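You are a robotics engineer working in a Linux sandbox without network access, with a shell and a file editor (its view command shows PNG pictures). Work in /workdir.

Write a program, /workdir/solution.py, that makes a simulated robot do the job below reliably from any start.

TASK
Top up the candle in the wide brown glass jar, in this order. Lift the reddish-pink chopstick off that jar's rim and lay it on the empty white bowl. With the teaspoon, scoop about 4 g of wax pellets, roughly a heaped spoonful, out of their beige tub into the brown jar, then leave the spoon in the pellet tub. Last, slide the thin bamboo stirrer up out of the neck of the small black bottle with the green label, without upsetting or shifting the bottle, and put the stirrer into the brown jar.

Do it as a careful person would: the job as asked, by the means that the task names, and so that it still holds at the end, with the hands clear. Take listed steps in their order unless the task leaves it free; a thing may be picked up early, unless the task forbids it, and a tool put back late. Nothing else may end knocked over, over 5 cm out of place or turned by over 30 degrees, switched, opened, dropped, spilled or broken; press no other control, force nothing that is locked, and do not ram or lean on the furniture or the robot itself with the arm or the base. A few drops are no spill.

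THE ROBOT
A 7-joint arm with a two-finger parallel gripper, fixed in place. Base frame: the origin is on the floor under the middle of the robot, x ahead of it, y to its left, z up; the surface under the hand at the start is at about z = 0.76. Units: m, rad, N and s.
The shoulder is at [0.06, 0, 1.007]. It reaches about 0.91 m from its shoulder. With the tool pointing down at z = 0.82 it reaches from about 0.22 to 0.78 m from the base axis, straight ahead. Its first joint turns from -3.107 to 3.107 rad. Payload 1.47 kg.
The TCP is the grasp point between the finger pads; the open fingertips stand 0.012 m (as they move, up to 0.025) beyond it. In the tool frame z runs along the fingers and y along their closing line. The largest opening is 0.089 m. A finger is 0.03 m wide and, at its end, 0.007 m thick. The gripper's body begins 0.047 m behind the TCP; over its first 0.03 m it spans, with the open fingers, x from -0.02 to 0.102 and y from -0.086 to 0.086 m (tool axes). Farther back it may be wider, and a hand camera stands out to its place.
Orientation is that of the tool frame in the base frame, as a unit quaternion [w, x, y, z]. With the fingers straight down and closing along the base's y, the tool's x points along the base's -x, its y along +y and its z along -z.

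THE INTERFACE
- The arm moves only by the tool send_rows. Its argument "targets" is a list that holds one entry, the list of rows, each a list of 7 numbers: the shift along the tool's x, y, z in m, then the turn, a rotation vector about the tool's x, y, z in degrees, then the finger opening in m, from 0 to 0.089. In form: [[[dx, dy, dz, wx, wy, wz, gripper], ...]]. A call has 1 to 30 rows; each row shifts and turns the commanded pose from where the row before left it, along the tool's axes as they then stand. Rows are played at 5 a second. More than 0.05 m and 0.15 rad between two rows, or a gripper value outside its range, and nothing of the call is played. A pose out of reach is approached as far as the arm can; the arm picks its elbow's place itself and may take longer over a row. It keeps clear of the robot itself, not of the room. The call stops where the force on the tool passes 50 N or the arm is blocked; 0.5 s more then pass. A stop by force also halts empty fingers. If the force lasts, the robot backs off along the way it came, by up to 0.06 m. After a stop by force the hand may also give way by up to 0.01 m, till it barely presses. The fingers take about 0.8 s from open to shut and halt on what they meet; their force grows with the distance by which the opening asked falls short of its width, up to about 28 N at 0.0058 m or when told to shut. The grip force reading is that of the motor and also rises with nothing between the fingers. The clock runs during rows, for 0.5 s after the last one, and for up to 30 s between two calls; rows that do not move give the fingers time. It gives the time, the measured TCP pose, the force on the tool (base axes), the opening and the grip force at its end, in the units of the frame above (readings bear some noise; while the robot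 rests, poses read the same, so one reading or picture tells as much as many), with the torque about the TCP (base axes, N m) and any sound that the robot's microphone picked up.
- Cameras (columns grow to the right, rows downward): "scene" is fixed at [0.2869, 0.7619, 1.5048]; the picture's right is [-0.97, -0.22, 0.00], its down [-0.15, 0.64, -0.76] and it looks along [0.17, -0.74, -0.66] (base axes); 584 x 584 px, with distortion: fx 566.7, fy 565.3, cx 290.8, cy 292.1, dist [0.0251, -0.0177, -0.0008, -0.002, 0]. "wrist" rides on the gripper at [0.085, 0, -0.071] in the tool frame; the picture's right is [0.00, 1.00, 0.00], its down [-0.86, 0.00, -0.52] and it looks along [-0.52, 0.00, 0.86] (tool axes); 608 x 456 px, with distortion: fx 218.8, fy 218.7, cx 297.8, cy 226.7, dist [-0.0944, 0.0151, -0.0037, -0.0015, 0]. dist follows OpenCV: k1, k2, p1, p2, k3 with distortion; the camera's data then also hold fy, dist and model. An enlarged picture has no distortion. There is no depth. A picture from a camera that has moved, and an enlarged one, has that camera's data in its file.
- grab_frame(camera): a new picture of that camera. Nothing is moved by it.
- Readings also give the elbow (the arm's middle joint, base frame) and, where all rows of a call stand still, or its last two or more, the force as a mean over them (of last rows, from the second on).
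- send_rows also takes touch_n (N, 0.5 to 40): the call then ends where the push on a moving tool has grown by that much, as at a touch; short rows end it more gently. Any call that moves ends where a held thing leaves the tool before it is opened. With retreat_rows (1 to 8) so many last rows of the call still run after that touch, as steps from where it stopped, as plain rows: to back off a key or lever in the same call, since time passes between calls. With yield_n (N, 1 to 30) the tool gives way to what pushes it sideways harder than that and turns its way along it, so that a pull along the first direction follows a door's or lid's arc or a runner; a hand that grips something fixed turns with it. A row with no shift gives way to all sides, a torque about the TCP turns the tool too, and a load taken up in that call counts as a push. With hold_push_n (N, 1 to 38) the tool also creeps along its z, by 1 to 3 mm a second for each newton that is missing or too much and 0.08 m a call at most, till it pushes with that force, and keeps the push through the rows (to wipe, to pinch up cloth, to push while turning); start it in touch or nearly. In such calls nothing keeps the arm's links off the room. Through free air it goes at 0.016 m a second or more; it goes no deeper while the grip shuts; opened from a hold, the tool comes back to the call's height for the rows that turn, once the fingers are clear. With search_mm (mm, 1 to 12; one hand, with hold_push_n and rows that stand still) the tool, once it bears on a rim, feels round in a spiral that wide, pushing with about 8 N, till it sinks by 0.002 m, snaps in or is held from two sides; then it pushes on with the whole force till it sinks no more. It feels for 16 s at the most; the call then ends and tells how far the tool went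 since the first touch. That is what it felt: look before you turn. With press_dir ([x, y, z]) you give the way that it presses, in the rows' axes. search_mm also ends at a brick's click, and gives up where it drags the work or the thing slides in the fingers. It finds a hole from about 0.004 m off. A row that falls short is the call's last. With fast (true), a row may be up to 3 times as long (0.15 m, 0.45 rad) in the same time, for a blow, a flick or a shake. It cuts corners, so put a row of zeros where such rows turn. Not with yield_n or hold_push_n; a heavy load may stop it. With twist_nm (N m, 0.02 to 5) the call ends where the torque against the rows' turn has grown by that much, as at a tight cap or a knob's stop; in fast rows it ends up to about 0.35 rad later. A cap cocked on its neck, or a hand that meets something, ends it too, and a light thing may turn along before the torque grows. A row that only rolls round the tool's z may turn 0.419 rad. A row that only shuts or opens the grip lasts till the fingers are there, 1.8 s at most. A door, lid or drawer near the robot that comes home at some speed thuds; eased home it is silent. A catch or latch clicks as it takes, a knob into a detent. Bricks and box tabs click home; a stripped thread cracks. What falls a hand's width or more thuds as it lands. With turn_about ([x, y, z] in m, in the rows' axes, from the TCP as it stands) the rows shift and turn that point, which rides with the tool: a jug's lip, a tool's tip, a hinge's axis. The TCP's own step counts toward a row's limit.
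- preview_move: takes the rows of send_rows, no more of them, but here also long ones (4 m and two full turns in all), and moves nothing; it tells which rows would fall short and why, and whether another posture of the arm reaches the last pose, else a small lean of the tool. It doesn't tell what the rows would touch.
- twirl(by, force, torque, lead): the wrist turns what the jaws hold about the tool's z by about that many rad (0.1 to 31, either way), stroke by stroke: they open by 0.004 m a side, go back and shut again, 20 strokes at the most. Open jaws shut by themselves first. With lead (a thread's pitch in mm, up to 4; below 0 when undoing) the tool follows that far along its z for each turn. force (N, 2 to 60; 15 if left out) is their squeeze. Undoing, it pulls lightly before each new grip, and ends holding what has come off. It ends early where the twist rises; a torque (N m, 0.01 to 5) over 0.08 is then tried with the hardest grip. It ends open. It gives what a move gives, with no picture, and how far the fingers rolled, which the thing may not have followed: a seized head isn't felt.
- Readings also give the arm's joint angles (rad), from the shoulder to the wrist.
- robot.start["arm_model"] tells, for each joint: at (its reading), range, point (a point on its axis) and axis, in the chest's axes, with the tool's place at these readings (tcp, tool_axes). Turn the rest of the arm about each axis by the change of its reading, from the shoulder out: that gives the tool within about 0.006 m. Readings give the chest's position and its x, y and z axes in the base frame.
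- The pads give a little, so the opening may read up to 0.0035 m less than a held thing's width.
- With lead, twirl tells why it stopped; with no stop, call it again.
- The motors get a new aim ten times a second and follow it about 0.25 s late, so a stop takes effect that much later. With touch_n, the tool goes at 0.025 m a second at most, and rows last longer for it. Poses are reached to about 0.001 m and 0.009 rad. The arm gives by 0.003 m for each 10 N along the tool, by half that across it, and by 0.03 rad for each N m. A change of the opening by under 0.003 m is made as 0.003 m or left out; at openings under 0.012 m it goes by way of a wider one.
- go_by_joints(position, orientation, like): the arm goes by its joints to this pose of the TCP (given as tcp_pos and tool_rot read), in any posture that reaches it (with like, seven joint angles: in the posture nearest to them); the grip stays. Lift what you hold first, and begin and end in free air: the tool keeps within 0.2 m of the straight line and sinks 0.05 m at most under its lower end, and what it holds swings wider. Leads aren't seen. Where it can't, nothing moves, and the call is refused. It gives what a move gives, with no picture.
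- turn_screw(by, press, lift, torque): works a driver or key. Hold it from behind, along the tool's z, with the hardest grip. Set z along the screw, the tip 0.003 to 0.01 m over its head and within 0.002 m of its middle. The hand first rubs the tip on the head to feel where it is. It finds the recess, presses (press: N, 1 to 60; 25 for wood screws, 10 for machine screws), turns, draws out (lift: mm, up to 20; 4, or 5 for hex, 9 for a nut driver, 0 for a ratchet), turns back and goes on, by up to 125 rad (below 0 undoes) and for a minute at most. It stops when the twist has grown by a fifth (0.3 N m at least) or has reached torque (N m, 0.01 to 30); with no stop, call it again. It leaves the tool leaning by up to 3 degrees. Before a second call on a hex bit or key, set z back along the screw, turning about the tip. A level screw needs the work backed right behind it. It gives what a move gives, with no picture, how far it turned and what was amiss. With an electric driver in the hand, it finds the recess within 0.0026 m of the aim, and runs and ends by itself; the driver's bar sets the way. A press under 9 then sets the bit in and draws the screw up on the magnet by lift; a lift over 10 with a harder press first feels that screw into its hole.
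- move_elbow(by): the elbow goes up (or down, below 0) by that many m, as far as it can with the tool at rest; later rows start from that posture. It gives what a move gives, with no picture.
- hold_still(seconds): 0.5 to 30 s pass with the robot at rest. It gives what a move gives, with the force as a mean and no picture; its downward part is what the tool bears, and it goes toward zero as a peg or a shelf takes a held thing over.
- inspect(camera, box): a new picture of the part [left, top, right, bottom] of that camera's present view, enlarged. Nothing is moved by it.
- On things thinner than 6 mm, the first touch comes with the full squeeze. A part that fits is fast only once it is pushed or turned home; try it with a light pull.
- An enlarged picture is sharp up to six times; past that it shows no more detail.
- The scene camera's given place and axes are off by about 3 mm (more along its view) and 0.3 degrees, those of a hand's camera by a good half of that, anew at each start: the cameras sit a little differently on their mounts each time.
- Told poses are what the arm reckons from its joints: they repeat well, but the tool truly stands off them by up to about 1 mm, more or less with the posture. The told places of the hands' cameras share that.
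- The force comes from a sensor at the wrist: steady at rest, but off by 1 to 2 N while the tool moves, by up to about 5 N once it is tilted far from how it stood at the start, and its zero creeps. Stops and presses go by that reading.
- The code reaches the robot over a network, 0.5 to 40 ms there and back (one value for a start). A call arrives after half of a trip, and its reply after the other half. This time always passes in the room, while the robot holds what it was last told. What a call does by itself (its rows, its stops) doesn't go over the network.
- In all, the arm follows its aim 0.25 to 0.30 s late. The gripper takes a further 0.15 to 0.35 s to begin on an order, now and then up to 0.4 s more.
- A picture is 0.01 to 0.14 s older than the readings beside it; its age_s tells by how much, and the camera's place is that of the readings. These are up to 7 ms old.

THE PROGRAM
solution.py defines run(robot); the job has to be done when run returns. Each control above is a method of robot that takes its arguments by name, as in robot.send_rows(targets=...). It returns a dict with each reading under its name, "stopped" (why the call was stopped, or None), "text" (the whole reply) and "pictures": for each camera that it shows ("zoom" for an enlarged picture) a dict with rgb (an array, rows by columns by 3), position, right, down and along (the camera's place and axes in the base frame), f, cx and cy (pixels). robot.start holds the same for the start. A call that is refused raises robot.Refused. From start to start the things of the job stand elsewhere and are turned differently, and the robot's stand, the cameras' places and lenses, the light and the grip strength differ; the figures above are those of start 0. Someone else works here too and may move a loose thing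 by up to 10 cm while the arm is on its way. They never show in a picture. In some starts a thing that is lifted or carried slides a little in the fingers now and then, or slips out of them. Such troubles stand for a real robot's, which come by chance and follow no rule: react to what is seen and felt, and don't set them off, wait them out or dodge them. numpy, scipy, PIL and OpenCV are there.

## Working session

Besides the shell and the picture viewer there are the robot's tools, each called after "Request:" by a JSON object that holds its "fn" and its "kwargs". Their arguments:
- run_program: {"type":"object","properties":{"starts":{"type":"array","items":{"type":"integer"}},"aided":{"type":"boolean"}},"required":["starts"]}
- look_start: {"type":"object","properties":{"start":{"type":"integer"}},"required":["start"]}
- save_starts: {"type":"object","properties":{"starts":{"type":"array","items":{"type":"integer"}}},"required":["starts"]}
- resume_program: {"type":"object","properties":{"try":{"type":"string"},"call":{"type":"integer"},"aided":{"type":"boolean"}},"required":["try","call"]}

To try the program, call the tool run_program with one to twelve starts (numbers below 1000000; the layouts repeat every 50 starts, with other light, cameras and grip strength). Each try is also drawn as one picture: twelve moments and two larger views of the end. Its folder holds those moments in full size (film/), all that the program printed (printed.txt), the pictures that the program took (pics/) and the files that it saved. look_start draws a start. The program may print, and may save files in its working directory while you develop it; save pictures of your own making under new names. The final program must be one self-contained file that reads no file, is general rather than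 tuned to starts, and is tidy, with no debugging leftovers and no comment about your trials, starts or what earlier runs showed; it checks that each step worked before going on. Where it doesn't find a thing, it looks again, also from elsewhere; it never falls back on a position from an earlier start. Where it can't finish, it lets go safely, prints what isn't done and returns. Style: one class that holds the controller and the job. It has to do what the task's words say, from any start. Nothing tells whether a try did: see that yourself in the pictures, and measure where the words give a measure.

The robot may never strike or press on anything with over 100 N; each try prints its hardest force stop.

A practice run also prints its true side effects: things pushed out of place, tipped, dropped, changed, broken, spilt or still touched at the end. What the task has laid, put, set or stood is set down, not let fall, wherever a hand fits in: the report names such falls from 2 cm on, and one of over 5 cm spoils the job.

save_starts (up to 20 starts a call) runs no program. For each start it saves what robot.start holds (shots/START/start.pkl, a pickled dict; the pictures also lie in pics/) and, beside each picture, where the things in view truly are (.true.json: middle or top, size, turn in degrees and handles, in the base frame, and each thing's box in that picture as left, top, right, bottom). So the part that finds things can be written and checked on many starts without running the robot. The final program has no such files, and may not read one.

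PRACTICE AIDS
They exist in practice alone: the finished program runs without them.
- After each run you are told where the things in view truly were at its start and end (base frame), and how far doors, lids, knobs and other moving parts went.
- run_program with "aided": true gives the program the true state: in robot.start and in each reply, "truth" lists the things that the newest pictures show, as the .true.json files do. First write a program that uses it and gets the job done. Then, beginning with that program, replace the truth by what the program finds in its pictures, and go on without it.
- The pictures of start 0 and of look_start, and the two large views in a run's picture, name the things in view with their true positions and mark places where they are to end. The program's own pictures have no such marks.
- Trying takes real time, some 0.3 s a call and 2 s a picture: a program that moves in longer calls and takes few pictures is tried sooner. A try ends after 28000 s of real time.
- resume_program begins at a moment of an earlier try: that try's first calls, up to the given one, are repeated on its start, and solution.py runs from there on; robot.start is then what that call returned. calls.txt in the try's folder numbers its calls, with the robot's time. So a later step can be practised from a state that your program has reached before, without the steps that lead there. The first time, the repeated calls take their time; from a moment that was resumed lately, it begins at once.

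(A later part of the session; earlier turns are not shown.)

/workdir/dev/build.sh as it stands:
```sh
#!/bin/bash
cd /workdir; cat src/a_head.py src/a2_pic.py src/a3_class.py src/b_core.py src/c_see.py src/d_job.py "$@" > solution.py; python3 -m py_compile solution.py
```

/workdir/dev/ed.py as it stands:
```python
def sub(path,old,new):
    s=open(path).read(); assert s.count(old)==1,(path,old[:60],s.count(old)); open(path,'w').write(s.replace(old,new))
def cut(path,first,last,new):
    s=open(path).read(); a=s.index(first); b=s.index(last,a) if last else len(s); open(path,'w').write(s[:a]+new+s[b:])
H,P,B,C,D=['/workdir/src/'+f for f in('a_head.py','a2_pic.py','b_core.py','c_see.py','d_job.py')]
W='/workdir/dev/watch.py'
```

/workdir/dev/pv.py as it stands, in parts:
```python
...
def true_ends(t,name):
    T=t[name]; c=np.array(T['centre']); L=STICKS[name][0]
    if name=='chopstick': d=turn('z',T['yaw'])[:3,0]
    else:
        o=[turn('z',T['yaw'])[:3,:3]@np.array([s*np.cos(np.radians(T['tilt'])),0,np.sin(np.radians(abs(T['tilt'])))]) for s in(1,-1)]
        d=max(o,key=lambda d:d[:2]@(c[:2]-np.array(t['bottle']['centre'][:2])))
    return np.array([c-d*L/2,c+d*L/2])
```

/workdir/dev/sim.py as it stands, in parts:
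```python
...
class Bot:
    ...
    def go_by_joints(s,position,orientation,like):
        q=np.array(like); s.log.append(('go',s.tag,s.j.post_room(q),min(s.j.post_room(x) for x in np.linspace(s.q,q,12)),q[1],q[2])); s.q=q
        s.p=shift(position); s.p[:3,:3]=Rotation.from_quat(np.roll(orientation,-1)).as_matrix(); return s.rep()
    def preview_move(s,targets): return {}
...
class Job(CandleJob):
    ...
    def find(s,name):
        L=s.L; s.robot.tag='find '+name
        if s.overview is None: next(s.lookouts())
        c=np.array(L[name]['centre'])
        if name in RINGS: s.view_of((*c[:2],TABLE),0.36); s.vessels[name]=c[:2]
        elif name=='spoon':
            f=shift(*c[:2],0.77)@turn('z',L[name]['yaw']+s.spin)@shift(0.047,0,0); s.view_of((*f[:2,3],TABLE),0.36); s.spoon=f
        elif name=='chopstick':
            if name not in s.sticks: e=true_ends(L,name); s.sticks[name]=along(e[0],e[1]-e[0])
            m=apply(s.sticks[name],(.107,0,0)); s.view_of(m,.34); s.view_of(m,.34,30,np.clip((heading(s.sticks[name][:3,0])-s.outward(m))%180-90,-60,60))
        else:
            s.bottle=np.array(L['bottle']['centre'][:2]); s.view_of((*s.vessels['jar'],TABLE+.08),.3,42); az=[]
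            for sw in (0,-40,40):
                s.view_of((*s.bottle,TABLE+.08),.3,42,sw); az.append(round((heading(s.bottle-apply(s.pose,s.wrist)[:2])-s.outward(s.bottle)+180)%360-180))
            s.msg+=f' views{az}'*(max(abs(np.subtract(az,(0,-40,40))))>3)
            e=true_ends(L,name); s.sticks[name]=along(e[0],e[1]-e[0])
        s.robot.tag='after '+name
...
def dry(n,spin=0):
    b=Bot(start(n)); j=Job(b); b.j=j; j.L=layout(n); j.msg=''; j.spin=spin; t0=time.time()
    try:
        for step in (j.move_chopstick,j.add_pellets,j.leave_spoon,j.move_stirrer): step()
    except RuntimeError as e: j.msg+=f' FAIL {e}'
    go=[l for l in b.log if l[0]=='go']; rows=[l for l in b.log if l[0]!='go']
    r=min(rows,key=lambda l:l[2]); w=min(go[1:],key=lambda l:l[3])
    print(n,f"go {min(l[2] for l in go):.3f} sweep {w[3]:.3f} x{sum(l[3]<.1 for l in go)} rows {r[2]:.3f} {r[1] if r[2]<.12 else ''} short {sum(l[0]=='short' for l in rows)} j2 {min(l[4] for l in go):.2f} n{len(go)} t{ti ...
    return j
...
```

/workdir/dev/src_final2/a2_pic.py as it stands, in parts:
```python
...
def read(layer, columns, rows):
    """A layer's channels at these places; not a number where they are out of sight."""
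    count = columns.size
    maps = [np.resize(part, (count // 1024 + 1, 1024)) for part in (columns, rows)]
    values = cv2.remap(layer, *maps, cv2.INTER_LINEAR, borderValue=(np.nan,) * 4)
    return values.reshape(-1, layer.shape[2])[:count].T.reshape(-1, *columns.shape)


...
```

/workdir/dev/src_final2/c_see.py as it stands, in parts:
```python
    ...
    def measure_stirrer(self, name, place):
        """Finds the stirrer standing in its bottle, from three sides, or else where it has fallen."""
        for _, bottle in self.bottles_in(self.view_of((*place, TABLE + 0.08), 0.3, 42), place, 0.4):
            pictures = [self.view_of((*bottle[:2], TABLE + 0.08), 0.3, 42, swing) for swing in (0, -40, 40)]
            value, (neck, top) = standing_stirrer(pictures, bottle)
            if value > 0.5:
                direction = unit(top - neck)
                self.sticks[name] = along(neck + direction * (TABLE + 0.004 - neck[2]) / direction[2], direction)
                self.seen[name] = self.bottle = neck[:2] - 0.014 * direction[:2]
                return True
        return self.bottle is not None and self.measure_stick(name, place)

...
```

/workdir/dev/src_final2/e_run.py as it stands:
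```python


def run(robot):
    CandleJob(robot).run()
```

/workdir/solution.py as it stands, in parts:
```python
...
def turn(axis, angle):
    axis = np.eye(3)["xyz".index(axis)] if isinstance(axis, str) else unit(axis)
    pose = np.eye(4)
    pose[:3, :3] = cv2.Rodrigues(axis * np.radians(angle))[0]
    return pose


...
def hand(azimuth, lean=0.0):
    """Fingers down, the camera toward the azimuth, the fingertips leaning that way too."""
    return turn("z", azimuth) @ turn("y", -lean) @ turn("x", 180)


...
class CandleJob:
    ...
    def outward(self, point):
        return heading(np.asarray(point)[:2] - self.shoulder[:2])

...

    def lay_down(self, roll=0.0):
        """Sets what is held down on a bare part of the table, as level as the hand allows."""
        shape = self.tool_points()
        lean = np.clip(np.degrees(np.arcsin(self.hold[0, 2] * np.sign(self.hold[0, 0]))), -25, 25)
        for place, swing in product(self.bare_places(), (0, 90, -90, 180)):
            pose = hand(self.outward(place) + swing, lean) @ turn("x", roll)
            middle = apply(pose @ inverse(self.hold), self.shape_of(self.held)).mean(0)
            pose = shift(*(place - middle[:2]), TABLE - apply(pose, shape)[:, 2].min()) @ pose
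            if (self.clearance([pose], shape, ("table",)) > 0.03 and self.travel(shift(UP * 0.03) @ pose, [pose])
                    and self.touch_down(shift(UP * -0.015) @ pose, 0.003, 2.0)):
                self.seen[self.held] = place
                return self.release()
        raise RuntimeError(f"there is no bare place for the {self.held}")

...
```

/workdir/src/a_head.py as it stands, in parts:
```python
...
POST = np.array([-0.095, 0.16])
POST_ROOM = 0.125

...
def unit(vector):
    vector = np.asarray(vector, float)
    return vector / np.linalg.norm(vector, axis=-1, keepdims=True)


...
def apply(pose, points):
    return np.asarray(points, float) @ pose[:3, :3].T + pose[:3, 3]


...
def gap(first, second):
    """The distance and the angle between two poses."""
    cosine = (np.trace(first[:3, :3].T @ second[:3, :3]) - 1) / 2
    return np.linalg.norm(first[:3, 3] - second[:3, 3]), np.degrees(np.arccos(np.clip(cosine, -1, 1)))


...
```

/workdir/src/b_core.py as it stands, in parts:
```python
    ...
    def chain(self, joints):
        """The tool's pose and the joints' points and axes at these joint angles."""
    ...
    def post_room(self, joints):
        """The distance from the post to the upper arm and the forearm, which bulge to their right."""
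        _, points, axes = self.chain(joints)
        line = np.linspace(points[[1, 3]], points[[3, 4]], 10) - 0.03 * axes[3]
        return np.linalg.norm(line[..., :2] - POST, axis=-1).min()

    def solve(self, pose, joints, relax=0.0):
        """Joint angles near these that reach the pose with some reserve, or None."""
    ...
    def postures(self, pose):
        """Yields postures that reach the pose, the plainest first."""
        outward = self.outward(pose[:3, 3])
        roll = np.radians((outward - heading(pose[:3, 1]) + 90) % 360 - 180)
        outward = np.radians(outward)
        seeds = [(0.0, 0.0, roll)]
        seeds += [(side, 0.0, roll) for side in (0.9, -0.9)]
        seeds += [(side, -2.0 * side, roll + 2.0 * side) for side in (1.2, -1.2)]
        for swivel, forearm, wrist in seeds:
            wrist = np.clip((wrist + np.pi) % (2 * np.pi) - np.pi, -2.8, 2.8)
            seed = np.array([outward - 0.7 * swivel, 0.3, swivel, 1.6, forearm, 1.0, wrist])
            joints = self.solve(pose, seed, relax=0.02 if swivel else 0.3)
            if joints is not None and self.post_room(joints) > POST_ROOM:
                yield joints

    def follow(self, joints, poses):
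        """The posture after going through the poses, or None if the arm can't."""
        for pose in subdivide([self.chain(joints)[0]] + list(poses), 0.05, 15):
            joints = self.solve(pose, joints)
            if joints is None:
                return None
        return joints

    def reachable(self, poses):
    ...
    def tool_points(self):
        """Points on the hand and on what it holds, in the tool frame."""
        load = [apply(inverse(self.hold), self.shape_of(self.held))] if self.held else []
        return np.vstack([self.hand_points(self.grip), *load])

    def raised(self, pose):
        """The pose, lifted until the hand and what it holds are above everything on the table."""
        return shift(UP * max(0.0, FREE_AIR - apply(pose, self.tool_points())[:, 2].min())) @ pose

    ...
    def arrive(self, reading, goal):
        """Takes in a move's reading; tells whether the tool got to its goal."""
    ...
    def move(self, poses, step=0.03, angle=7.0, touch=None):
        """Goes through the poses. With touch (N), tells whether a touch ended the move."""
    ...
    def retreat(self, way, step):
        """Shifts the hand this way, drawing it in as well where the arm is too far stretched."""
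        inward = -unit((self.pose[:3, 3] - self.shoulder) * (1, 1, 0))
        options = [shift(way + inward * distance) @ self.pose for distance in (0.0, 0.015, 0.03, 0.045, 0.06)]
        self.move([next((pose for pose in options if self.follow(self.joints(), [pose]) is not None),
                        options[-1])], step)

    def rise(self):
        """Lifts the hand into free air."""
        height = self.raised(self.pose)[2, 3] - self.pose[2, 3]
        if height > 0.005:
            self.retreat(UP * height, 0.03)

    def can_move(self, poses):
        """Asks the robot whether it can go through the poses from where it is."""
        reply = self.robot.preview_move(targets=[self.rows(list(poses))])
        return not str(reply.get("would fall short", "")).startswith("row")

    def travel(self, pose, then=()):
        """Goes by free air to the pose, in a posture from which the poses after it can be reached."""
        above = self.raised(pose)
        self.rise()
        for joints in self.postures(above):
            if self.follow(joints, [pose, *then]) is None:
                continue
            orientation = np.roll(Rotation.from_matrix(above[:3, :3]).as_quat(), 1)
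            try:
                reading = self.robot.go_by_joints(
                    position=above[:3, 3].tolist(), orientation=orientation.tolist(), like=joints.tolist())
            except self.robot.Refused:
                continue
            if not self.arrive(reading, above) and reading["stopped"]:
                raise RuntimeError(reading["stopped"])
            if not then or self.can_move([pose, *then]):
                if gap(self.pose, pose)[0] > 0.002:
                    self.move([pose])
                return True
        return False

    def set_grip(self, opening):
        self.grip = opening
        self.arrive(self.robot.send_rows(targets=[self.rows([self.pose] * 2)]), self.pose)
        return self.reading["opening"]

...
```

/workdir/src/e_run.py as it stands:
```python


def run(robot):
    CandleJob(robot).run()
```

```bash
cd /workdir/dev; sed -i "s/\*(max(abs(np.subtract(az,(0,-40,40))))>3)/*int(max(abs(np.subtract(az,(0,-40,40))))>3)/" sim.py; export OMP_NUM_THREADS=1; (python3 sim.py "range(0,25)" > o1.txt 2>&1 &  python3 sim.py "range(25,50)" > o2.txt 2>&1; wait); cat o1.txt o2.txt
```

```text
0 go 0.185 sweep 0.185 x0 rows 0.166  short 0 j2 -1.06 n26 t1
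1 go 0.147 sweep 0.147 x0 rows 0.147  short 0 j2 -0.48 n26 t3
2 go 0.128 sweep 0.128 x0 rows 0.170  short 0 j2 -0.48 n26 t1
3 go 0.130 sweep 0.108 x1 rows 0.084 after spoon short 0 j2 -1.36 n26 t1
4 go 0.129 sweep 0.096 x1 rows 0.129  short 0 j2 -0.83 n26 t1
5 go 0.128 sweep 0.128 x0 rows 0.162  short 0 j2 -0.48 n27 t1
6 go 0.130 sweep 0.079 x2 rows 0.133  short 0 j2 -1.20 n26 t1
7 go 0.152 sweep 0.091 x2 rows 0.156  short 0 j2 -0.80 n26 t1
8 go 0.168 sweep 0.167 x0 rows 0.166  short 0 j2 -0.97 n26 t1
9 go 0.141 sweep 0.141 x0 rows 0.173  short 0 j2 -0.79 n26 t1
10 go 0.149 sweep 0.111 x0 rows 0.173  short 0 j2 -1.29 n26 t1
11 go 0.130 sweep 0.130 x0 rows 0.142  short 0 j2 -0.91 n26 t1
12 go 0.126 sweep 0.126 x0 rows 0.126  short 0 j2 -0.62 n26 t1
13 go 0.141 sweep 0.141 x0 rows 0.196  short 0 j2 -0.61 n26 t1
14 go 0.141 sweep 0.141 x0 rows 0.195  short 0 j2 -0.70 n26 t1
15 go 0.136 sweep 0.136 x1 rows 0.167  short 0 j2 -0.85 n26 t3
16 go 0.134 sweep 0.134 x0 rows 0.173  short 0 j2 -0.88 n26 t1
17 go 0.210 sweep 0.210 x0 rows 0.235  short 1 j2 -0.89 n26 t1
18 go 0.141 sweep 0.141 x0 rows 0.196  short 0 j2 -0.48 n26 t1
19 go 0.159 sweep 0.159 x0 rows 0.159  short 0 j2 -0.88 n26 t1
20 go 0.126 sweep 0.059 x2 rows 0.104 after spoon short 0 j2 -1.00 n26 t1
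21 go 0.141 sweep 0.050 x3 rows 0.148  short 0 j2 -0.91 n26 t1
22 go 0.130 sweep 0.130 x0 rows 0.209  short 0 j2 -0.92 n26 t1
23 go 0.141 sweep 0.141 x0 rows 0.131  short 0 j2 -0.75 n26 t2
24 go 0.136 sweep 0.136 x0 rows 0.183  short 1 j2 -0.56 n26 t3
25 go 0.136 sweep 0.136 x0 rows 0.183  short 0 j2 -0.48 n26 t3
26 go 0.147 sweep 0.147 x0 rows 0.141  short 0 j2 -0.48 n26 t4
27 go 0.229 sweep 0.229 x0 rows 0.225  short 1 j2 -0.91 n26 t1
28 go 0.128 sweep 0.106 x0 rows 0.112 after spoon short 0 j2 -1.45 n26 t1
29 go 0.136 sweep 0.136 x0 rows 0.173  short 0 j2 -1.15 n26 t1
30 go 0.129 sweep 0.037 x1 rows 0.129  short 0 j2 -1.03 n26 t1
31 go 0.234 sweep 0.233 x0 rows 0.225  short 0 j2 -0.86 n26 t1
32 go 0.129 sweep 0.008 x1 rows 0.129  short 0 j2 -1.43 n26 t1
33 go 0.128 sweep 0.128 x0 rows 0.160  short 0 j2 -0.97 n26 t2
34 go 0.169 sweep 0.169 x0 rows 0.173  short 0 j2 -1.40 n26 t1
35 go 0.147 sweep 0.147 x0 rows 0.188  short 0 j2 -0.56 n26 t3
36 go 0.129 sweep 0.094 x1 rows 0.018 after spoon short 0 j2 -1.49 n26 t1
37 go 0.155 sweep 0.155 x0 rows 0.158  short 0 j2 -0.53 n26 t1
38 go 0.141 sweep 0.141 x0 rows 0.196  short 0 j2 -0.57 n26 t1
39 go 0.128 sweep 0.128 x0 rows 0.170  short 0 j2 -0.78 n27 t1
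40 go 0.141 sweep 0.141 x0 rows 0.172  short 0 j2 -0.66 n26 t1
41 go 0.223 sweep 0.222 x1 rows 0.225  short 0 j2 -0.71 n26 t1
42 go 0.130 sweep 0.130 x0 rows 0.129  short 0 j2 -0.59 n26 t2
43 go 0.141 sweep 0.141 x0 rows 0.131  short 0 j2 -0.89 n26 t1
44 go 0.183 sweep 0.177 x0 rows 0.161  short 0 j2 -1.35 n26 t1
45 go 0.141 sweep 0.141 x0 rows 0.181  short 0 j2 -0.48 n26 t1
46 go 0.129 sweep 0.025 x1 rows 0.129  short 0 j2 -1.08 n26 t1
47 go 0.159 sweep 0.144 x0 rows 0.159  short 0 j2 -0.81 n26 t1
48 go 0.135 sweep 0.068 x2 rows 0.131  short 0 j2 -0.91 n26 t1
49 go 0.128 sweep 0.128 x0 rows 0.186  short 0 j2 -0.48 n26 t1
```

```bash
cd /workdir; python3 - <<'E'
exec(open('dev/ed.py').read())
sub(H,"POST_ROOM = 0.125","POST_ROOM = 0.11")
sub(B,"self.post_room(joints) > POST_ROOM:","self.post_room(joints) > POST_ROOM + 0.015:")
sub(B,'''    def follow(self, joints, poses):''','''    def follow(self, joints, poses, room=POST_ROOM):''')
sub(B,'''            joints = self.solve(pose, joints)
            if joints is None:
                return None
        return joints
''','''            joints = self.solve(pose, joints)
            if joints is None or self.post_room(joints) < room:
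                return None
        return joints
''')
sub(B,'''        self.move([next((pose for pose in options if self.follow(self.joints(), [pose]) is not None),
                        options[-1])], step)''','''        self.move([next((pose for pose in options if self.follow(self.joints(), [pose], room=0) is not None),
                        options[-1])], step)''')
cut(B,"    def travel(self","    def set_grip",'''    def swing_to(self, pose, joints):
        """Goes by the joints, with the upper arm upright on the way where it would sweep by the post."""
        rooms = [self.post_room(posture) for posture in np.linspace(self.joints(), joints, 12)]
        stations = []
        if min(rooms) < min(POST_ROOM, rooms[0]):
            upright = [end - min(end[1], 0) * np.array([0, 1, 0, -1, 0, 0, 0]) for end in (self.joints(), joints)]
            stations = [(self.chain(posture)[0], posture) for posture in upright]
        for goal, posture in [*stations, (pose, joints)]:
            orientation = np.roll(Rotation.from_matrix(goal[:3, :3]).as_quat(), 1)
            reading = self.robot.go_by_joints(
                position=goal[:3, 3].tolist(), orientation=orientation.tolist(), like=posture.tolist())
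            if not self.arrive(reading, goal) and reading["stopped"]:
                raise RuntimeError(reading["stopped"])

    def travel(self, pose, then=()):
        """Goes by free air to the pose, in a posture from which the poses after it can be reached."""
        above = self.raised(pose)
        self.rise()
        for joints in self.postures(above):
            if self.follow(joints, [pose, *then]) is None:
                continue
            try:
                self.swing_to(above, joints)
            except self.robot.Refused:
                continue
            if not then or self.can_move([pose, *then]):
                if gap(self.pose, pose)[0] > 0.002:
                    self.move([pose])
                return True
        return False

''')
s=open('dev/sim.py').read()
s=s.replace("q[1],q[2])); s.q=q\n","q[1],q[2],min(apply(s.j.chain(x)[0],s.j.tool_points())[:,2].min() for x in np.linspace(s.q,q,8)),max(np.degrees(np.arccos(-s.j.chain(x)[0][2,2])) for x in np.linspace(s.q,q,8)),position[2])); s.q=q\n",1)
s=s.replace("n{len(go)} t","low {min(l[6] for l in go):.2f} tilt {max(l[7] for l in go):.0f} top {max(l[8] for l in go):.2f} n{len(go)} t")
open('dev/sim.py','w').write(s)
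E
cd dev; export OMP_NUM_THREADS=1; (python3 sim.py "range(0,25)" > o1.txt 2>&1 &  python3 sim.py "range(25,50)" > o2.txt 2>&1; wait); cat o1.txt o2.txt
```

```text
0 go 0.185 sweep 0.185 x0 rows 0.166  short 0 j2 -1.06 low 0.90 tilt 51 top 1.18 n26 t1
1 go 0.147 sweep 0.147 x0 rows 0.147  short 0 j2 -0.48 low 0.90 tilt 51 top 1.18 n26 t3
2 go 0.128 sweep 0.128 x0 rows 0.170  short 0 j2 -0.48 low 0.90 tilt 51 top 1.18 n26 t1
3 go 0.130 sweep 0.121 x0 rows 0.212  short 0 j2 -1.36 low 0.90 tilt 51 top 1.30 n29 t1
4 go 0.129 sweep 0.122 x0 rows 0.129  short 0 j2 -0.83 low 0.90 tilt 51 top 1.19 n28 t1
5 go 0.128 sweep 0.128 x0 rows 0.162  short 0 j2 -0.48 low 0.90 tilt 51 top 1.18 n27 t1
6 go 0.130 sweep 0.130 x0 rows 0.133  short 0 j2 -1.20 low 0.90 tilt 65 top 1.34 n32 t1
7 go 0.152 sweep 0.135 x0 rows 0.156  short 0 j2 -0.80 low 0.90 tilt 63 top 1.33 n30 t1
8 go 0.168 sweep 0.167 x0 rows 0.166  short 0 j2 -0.97 low 0.90 tilt 51 top 1.18 n26 t1
9 go 0.141 sweep 0.141 x0 rows 0.173  short 0 j2 -0.79 low 0.90 tilt 51 top 1.18 n26 t1
10 go 0.149 sweep 0.111 x0 rows 0.173  short 0 j2 -1.29 low 0.90 tilt 51 top 1.18 n26 t1
11 go 0.130 sweep 0.130 x0 rows 0.142  short 0 j2 -0.91 low 0.90 tilt 51 top 1.18 n26 t1
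12 go 0.126 sweep 0.126 x0 rows 0.126  short 0 j2 -0.62 low 0.90 tilt 51 top 1.18 n26 t1
13 go 0.141 sweep 0.141 x0 rows 0.196  short 0 j2 -0.61 low 0.90 tilt 69 top 1.18 n26 t1
14 go 0.141 sweep 0.141 x0 rows 0.195  short 0 j2 -0.70 low 0.90 tilt 69 top 1.18 n26 t1
15 go 0.136 sweep 0.136 x1 rows 0.167  short 0 j2 -0.85 low 0.90 tilt 51 top 1.18 n26 t3
16 go 0.134 sweep 0.134 x0 rows 0.173  short 0 j2 -0.88 low 0.90 tilt 51 top 1.18 n26 t2
17 go 0.210 sweep 0.210 x0 rows 0.235  short 1 j2 -0.89 low 0.90 tilt 51 top 1.18 n26 t2
18 go 0.141 sweep 0.141 x0 rows 0.196  short 0 j2 -0.48 low 0.90 tilt 51 top 1.18 n26 t1
19 go 0.159 sweep 0.159 x0 rows 0.159  short 0 j2 -0.88 low 0.90 tilt 51 top 1.18 n26 t1
20 go 0.126 sweep 0.126 x0 rows 0.130  short 0 j2 -1.00 low 0.90 tilt 51 top 1.19 n31 t1
21 go 0.141 sweep 0.113 x0 rows 0.148  short 0 j2 -0.91 low 0.90 tilt 51 top 1.31 n32 t1
22 go 0.130 sweep 0.130 x0 rows 0.209  short 0 j2 -0.92 low 0.90 tilt 51 top 1.18 n26 t1
23 go 0.141 sweep 0.141 x0 rows 0.131  short 0 j2 -0.75 low 0.90 tilt 56 top 1.18 n26 t2
24 go 0.136 sweep 0.136 x0 rows 0.183  short 1 j2 -0.56 low 0.90 tilt 51 top 1.18 n26 t3
25 go 0.136 sweep 0.136 x0 rows 0.183  short 0 j2 -0.48 low 0.90 tilt 51 top 1.18 n26 t3
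26 go 0.147 sweep 0.147 x0 rows 0.141  short 0 j2 -0.48 low 0.90 tilt 51 top 1.18 n26 t5
27 go 0.229 sweep 0.229 x0 rows 0.225  short 1 j2 -0.91 low 0.90 tilt 51 top 1.18 n26 t1
28 go 0.128 sweep 0.126 x0 rows 0.112 after spoon short 0 j2 -1.45 low 0.90 tilt 51 top 1.19 n28 t1
29 go 0.136 sweep 0.136 x0 rows 0.173  short 0 j2 -1.15 low 0.90 tilt 51 top 1.18 n26 t1
30 go 0.129 sweep 0.120 x0 rows 0.129  short 0 j2 -1.03 low 0.90 tilt 51 top 1.20 n28 t1
31 go 0.234 sweep 0.233 x0 rows 0.225  short 0 j2 -0.86 low 0.90 tilt 51 top 1.18 n26 t1
32 go 0.129 sweep 0.110 x0 rows 0.129  short 0 j2 -1.43 low 0.90 tilt 51 top 1.26 n28 t1
33 go 0.128 sweep 0.128 x0 rows 0.160  short 0 j2 -0.97 low 0.90 tilt 51 top 1.18 n26 t3
34 go 0.169 sweep 0.169 x0 rows 0.173  short 0 j2 -1.40 low 0.90 tilt 51 top 1.18 n26 t1
35 go 0.147 sweep 0.147 x0 rows 0.188  short 0 j2 -0.56 low 0.90 tilt 51 top 1.18 n26 t4
36 go 0.129 sweep 0.129 x0 rows 0.115 after spoon short 0 j2 -1.49 low 0.90 tilt 51 top 1.26 n33 t1
37 go 0.155 sweep 0.155 x0 rows 0.158  short 0 j2 -0.53 low 0.90 tilt 51 top 1.18 n26 t1
38 go 0.141 sweep 0.141 x0 rows 0.196  short 0 j2 -0.57 low 0.90 tilt 56 top 1.18 n26 t1
39 go 0.128 sweep 0.128 x0 rows 0.170  short 0 j2 -0.78 low 0.90 tilt 51 top 1.18 n27 t1
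40 go 0.141 sweep 0.141 x0 rows 0.172  short 0 j2 -0.66 low 0.90 tilt 56 top 1.18 n26 t1
41 go 0.223 sweep 0.222 x0 rows 0.225  short 0 j2 -0.71 low 0.90 tilt 51 top 1.24 n28 t1
42 go 0.130 sweep 0.130 x0 rows 0.129  short 0 j2 -0.59 low 0.90 tilt 51 top 1.18 n26 t2
43 go 0.141 sweep 0.141 x0 rows 0.131  short 0 j2 -0.89 low 0.90 tilt 51 top 1.18 n26 t1
44 go 0.183 sweep 0.177 x0 rows 0.161  short 0 j2 -1.35 low 0.90 tilt 51 top 1.18 n26 t1
45 go 0.141 sweep 0.141 x0 rows 0.181  short 0 j2 -0.48 low 0.90 tilt 56 top 1.18 n26 t1
46 go 0.129 sweep 0.129 x0 rows 0.129  short 0 j2 -1.08 low 0.90 tilt 51 top 1.20 n28 t1
47 go 0.159 sweep 0.144 x0 rows 0.159  short 0 j2 -0.81 low 0.90 tilt 51 top 1.18 n26 t1
48 go 0.135 sweep 0.116 x0 rows 0.131  short 0 j2 -0.91 low 0.90 tilt 51 top 1.19 n30 t1
49 go 0.128 sweep 0.128 x0 rows 0.186  short 0 j2 -0.48 low 0.90 tilt 51 top 1.18 n26 t1
```

```bash
cd /workdir/dev; OMP_NUM_THREADS=1 python3 - <<'E'
from sim import *
for n in (0,36):
    j=dry(n)
    print([(l[1],round(float(l[6]),3),round(float(l[8]),3)) for l in j.robot.log if l[0]=='go' and l[6]<0.965])
E
```

```text
0 go 0.185 sweep 0.185 x0 rows 0.166  short 0 j2 -1.06 low 0.90 tilt 51 top 1.18 n26 t1
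[('after spoon', 0.963, 1.013), ('find stirrer', 0.963, 0.998), ('find stirrer', 0.909, 0.998), ('find stirrer', 0.922, 0.998), ('find stirrer', 0.902, 0.998), ('after stirrer', 0.948, 1.002)]
36 go 0.129 sweep 0.129 x0 rows 0.115 after spoon short 0 j2 -1.49 low 0.90 tilt 51 top 1.26 n33 t1
[('after spoon', 0.964, 1.013), ('find stirrer', 0.946, 0.998), ('find stirrer', 0.921, 0.998), ('find stirrer', 0.902, 0.998), ('after stirrer', 0.95, 1.002)]
```

```bash
cd /workdir/dev; grep -n "def standing_stirrer" -A32 ../src/a2_pic.py; cat > t11.py <<'E'
import sim; from sim import *
old=Bot.go_by_joints
def go(s,position,orientation,like):
    j=s.j; t=j.L; e=true_ends(t,'stirrer'); worst=9; low=9
    for x in np.linspace(s.q,like,14):
        p=apply(j.chain(x)[0],j.tool_points()); low=min(low,p[:,2].min())
        if j.held!='stirrer' and not getattr(j,'done',0): worst=min(worst,np.linalg.norm(p[:,None]-np.linspace(e[0],e[1],8),axis=-1).min())
    if j.held=='stirrer': j.done=1
    s.w.append((round(float(worst),3),round(float(low),3),s.tag)); return old(s,position,orientation,like)
Bot.go_by_joints=go
import io,contextlib
R=[]
for n in range(0,50,1):
    Bot.w=[]
    with contextlib.redirect_stdout(io.StringIO()): dry(n)
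    R.append((min(Bot.w),n,min(w[1] for w in Bot.w if 'find stirrer' not in w[2])))
print(sorted(R)[:8]); print(sorted(r[2] for r in R)[:10])
E
OMP_NUM_THREADS=1 python3 t11.py
```

```text
311:def standing_stirrer(pictures, bottle):
312-    """The stirrer in a bottle near this place as (score, its points at the neck and the top)."""
313-    def ends(guesses):
314-        return np.insert(guesses.reshape(-1, 2, 2), 2, TABLE + np.array([0.062, 0.149]), axis=2)
315-
316-    def score(guesses):
317-        return np.mean([ridge(picture, "stirrer", ends(guesses), 20) for picture in pictures], axis=0)
318-
319-    def sharper(guesses):
320-        points, total = np.linspace(*np.moveaxis(ends(guesses), 1, 0), 40, axis=1), score(guesses)
321-        for picture, radius in product(pictures, np.array([1, -1]) * STICKS["stirrer"][1]):
322-            side = unit(np.cross(points[:, -1:] - points[:, :1], points - picture["position"]))
323-            total += match(picture, points + radius * side) / len(pictures)
324-        return total
325-
326-    offsets = lattice(*[np.arange(-0.012, 0.013, 0.003)] * 2, *[np.arange(-0.021, 0.022, 0.003)] * 2)
327-    offsets[:, 2:] += offsets[:, :2]
328-    guess = peaks(sharper, best(score, np.tile(bottle[:2], 2) + offsets, 200), (0.001,) * 4)[0][1][None]
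329-    return score(guess)[0], ends(guess)[0]
330-
331-
332-def leans_on_rim(picture, vessel, centre):
333-    """From -1 to 1: whether the thing that belongs in a vessel leans out over its rim."""
334-    (radius, height), (name, stretch) = OUTLINES[vessel][-1], LEANERS[vessel]
335-    piece = np.outer(stretch, (0.8, 0, 0.6)) + UP * (height + 0.003)
336-    rim = centre + circle(radius, 0, 360)[:, :2]
337-    places = np.vstack([np.c_[rim, np.arange(360) + askew] for askew in range(-40, 41, 4)])
338-    return ridge(picture, name, placed(piece, places), 20).max()
[((0.07, 0.941, 'after stirrer'), 8, 0.941), ((0.07, 0.945, 'after stirrer'), 44, 0.945), ((0.07, 0.948, 'after stirrer'), 0, 0.948), ((0.07, 0.951, 'after stirrer'), 20, 0.951), ((0.071, 0.945, 'after stirrer'), 21, 0.945), ((0.071, 0.946, 'after stirrer'), 3, 0.946), ((0.071, 0.946, 'after stirrer'), 6, 0.946), ((0.071, 0.946, 'after stirrer'), 11, 0.946)]
[0.941, 0.941, 0.941, 0.942, 0.942, 0.945, 0.945, 0.945, 0.945, 0.945]
```

```bash
cd /workdir; python3 - <<'E'
exec(open('dev/ed.py').read())
sub(C,"for swing in (0, -40, 40)]","for swing in (-40, 0, 40)]")
s=open('dev/sim.py').read().replace("(0,-40,40)","(-40,0,40)"); open('dev/sim.py','w').write(s)
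E
cd dev; cat > t12.py <<'E'
import sim,pv; from sim import *
import copy,io,contextlib
rng=np.random.default_rng(int(sys.argv[1])); base=sim.layout; S=np.array([.06,0])
near=[n for n in range(50) if min(np.linalg.norm(np.array(base(n)[k]['centre'][:2])-S) for k in('tub','spoon'))<0.34]
print(near); cnt=[0,0,0]
def post(v): 
    pv.POST[:]=v
for it in range(110):
    n=rng.choice(near); L=copy.deepcopy(base(n)); k=rng.choice(['spoon','spoon','tub'])
    d=rng.uniform(.03,.1)*unit(rng.normal(size=2)); c=np.array(L[k]['centre'][:2])+d
    if np.linalg.norm(c-S)<0.21 or min(np.linalg.norm(c-L[o]['centre'][:2]) for o in('jar','tub','bowl','spoon') if o!=k)<0.15: continue
    L[k]['centre'][:2]=c; L['spoon']['yaw']+=rng.uniform(-30,30); sim.layout=lambda n: L; r=[]
    for v in ((-.095,.16),(9,9)):
        post(v)
        with contextlib.redirect_stdout(io.StringIO()): r.append(dry(n).msg)
    cnt[0]+=1; cnt[1]+='FAIL' in r[0]; cnt[2]+='FAIL' in r[1]
    if any('FAIL' in x for x in r): print(n,k,np.round(c,2),round(np.linalg.norm(c-S),2),r,flush=True)
print(cnt)
E
export OMP_NUM_THREADS=1; (python3 t12.py 1 > o1.txt 2>&1 &  python3 t12.py 2 > o2.txt 2>&1; wait); cat o1.txt o2.txt
```

```text
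[3, 6, 10, 11, 19, 27, 28, 29, 32, 33, 34, 36, 44, 46]
29 tub [ 0.52 -0.54] 0.71 [' FAIL there is no way from the tub to the jar', ' FAIL there is no way from the tub to the jar']
29 tub [ 0.52 -0.55] 0.72 [' FAIL there is no way from the tub to the jar', ' FAIL there is no way from the tub to the jar']
[93, 2, 2]
[3, 6, 10, 11, 19, 27, 28, 29, 32, 33, 34, 36, 44, 46]
29 tub [ 0.5  -0.56] 0.71 [' FAIL there is no way from the tub to the jar', ' FAIL there is no way from the tub to the jar']
[84, 1, 1]
```

```bash
cd /workdir; python3 - <<'E'
exec(open('dev/ed.py').read())
sub(B,"def lay_down(self, roll=0.0):","def lay_down(self):")
sub(B,"""hand(self.outward(place) + swing, lean) @ turn("x", roll)""","hand(self.outward(place) + swing, lean)")
E
grep -n "lay_down\|\.forward(" src/*.py; dev/build.sh src/e_run.py; python3 dev/lint.py; cp solution.py dev/final_3.py; wc -l solution.py; awk 'length>120' solution.py | wc -l
```

```text
src/b_core.py:319:    def lay_down(self):
src/d_job.py:369:            self.lay_down()
unused ['__init__']
never read set() undefined attr set()
undefined set()
lines 1435 long [] trailing []
blank [] [78, 145]
1434 solution.py
0
```

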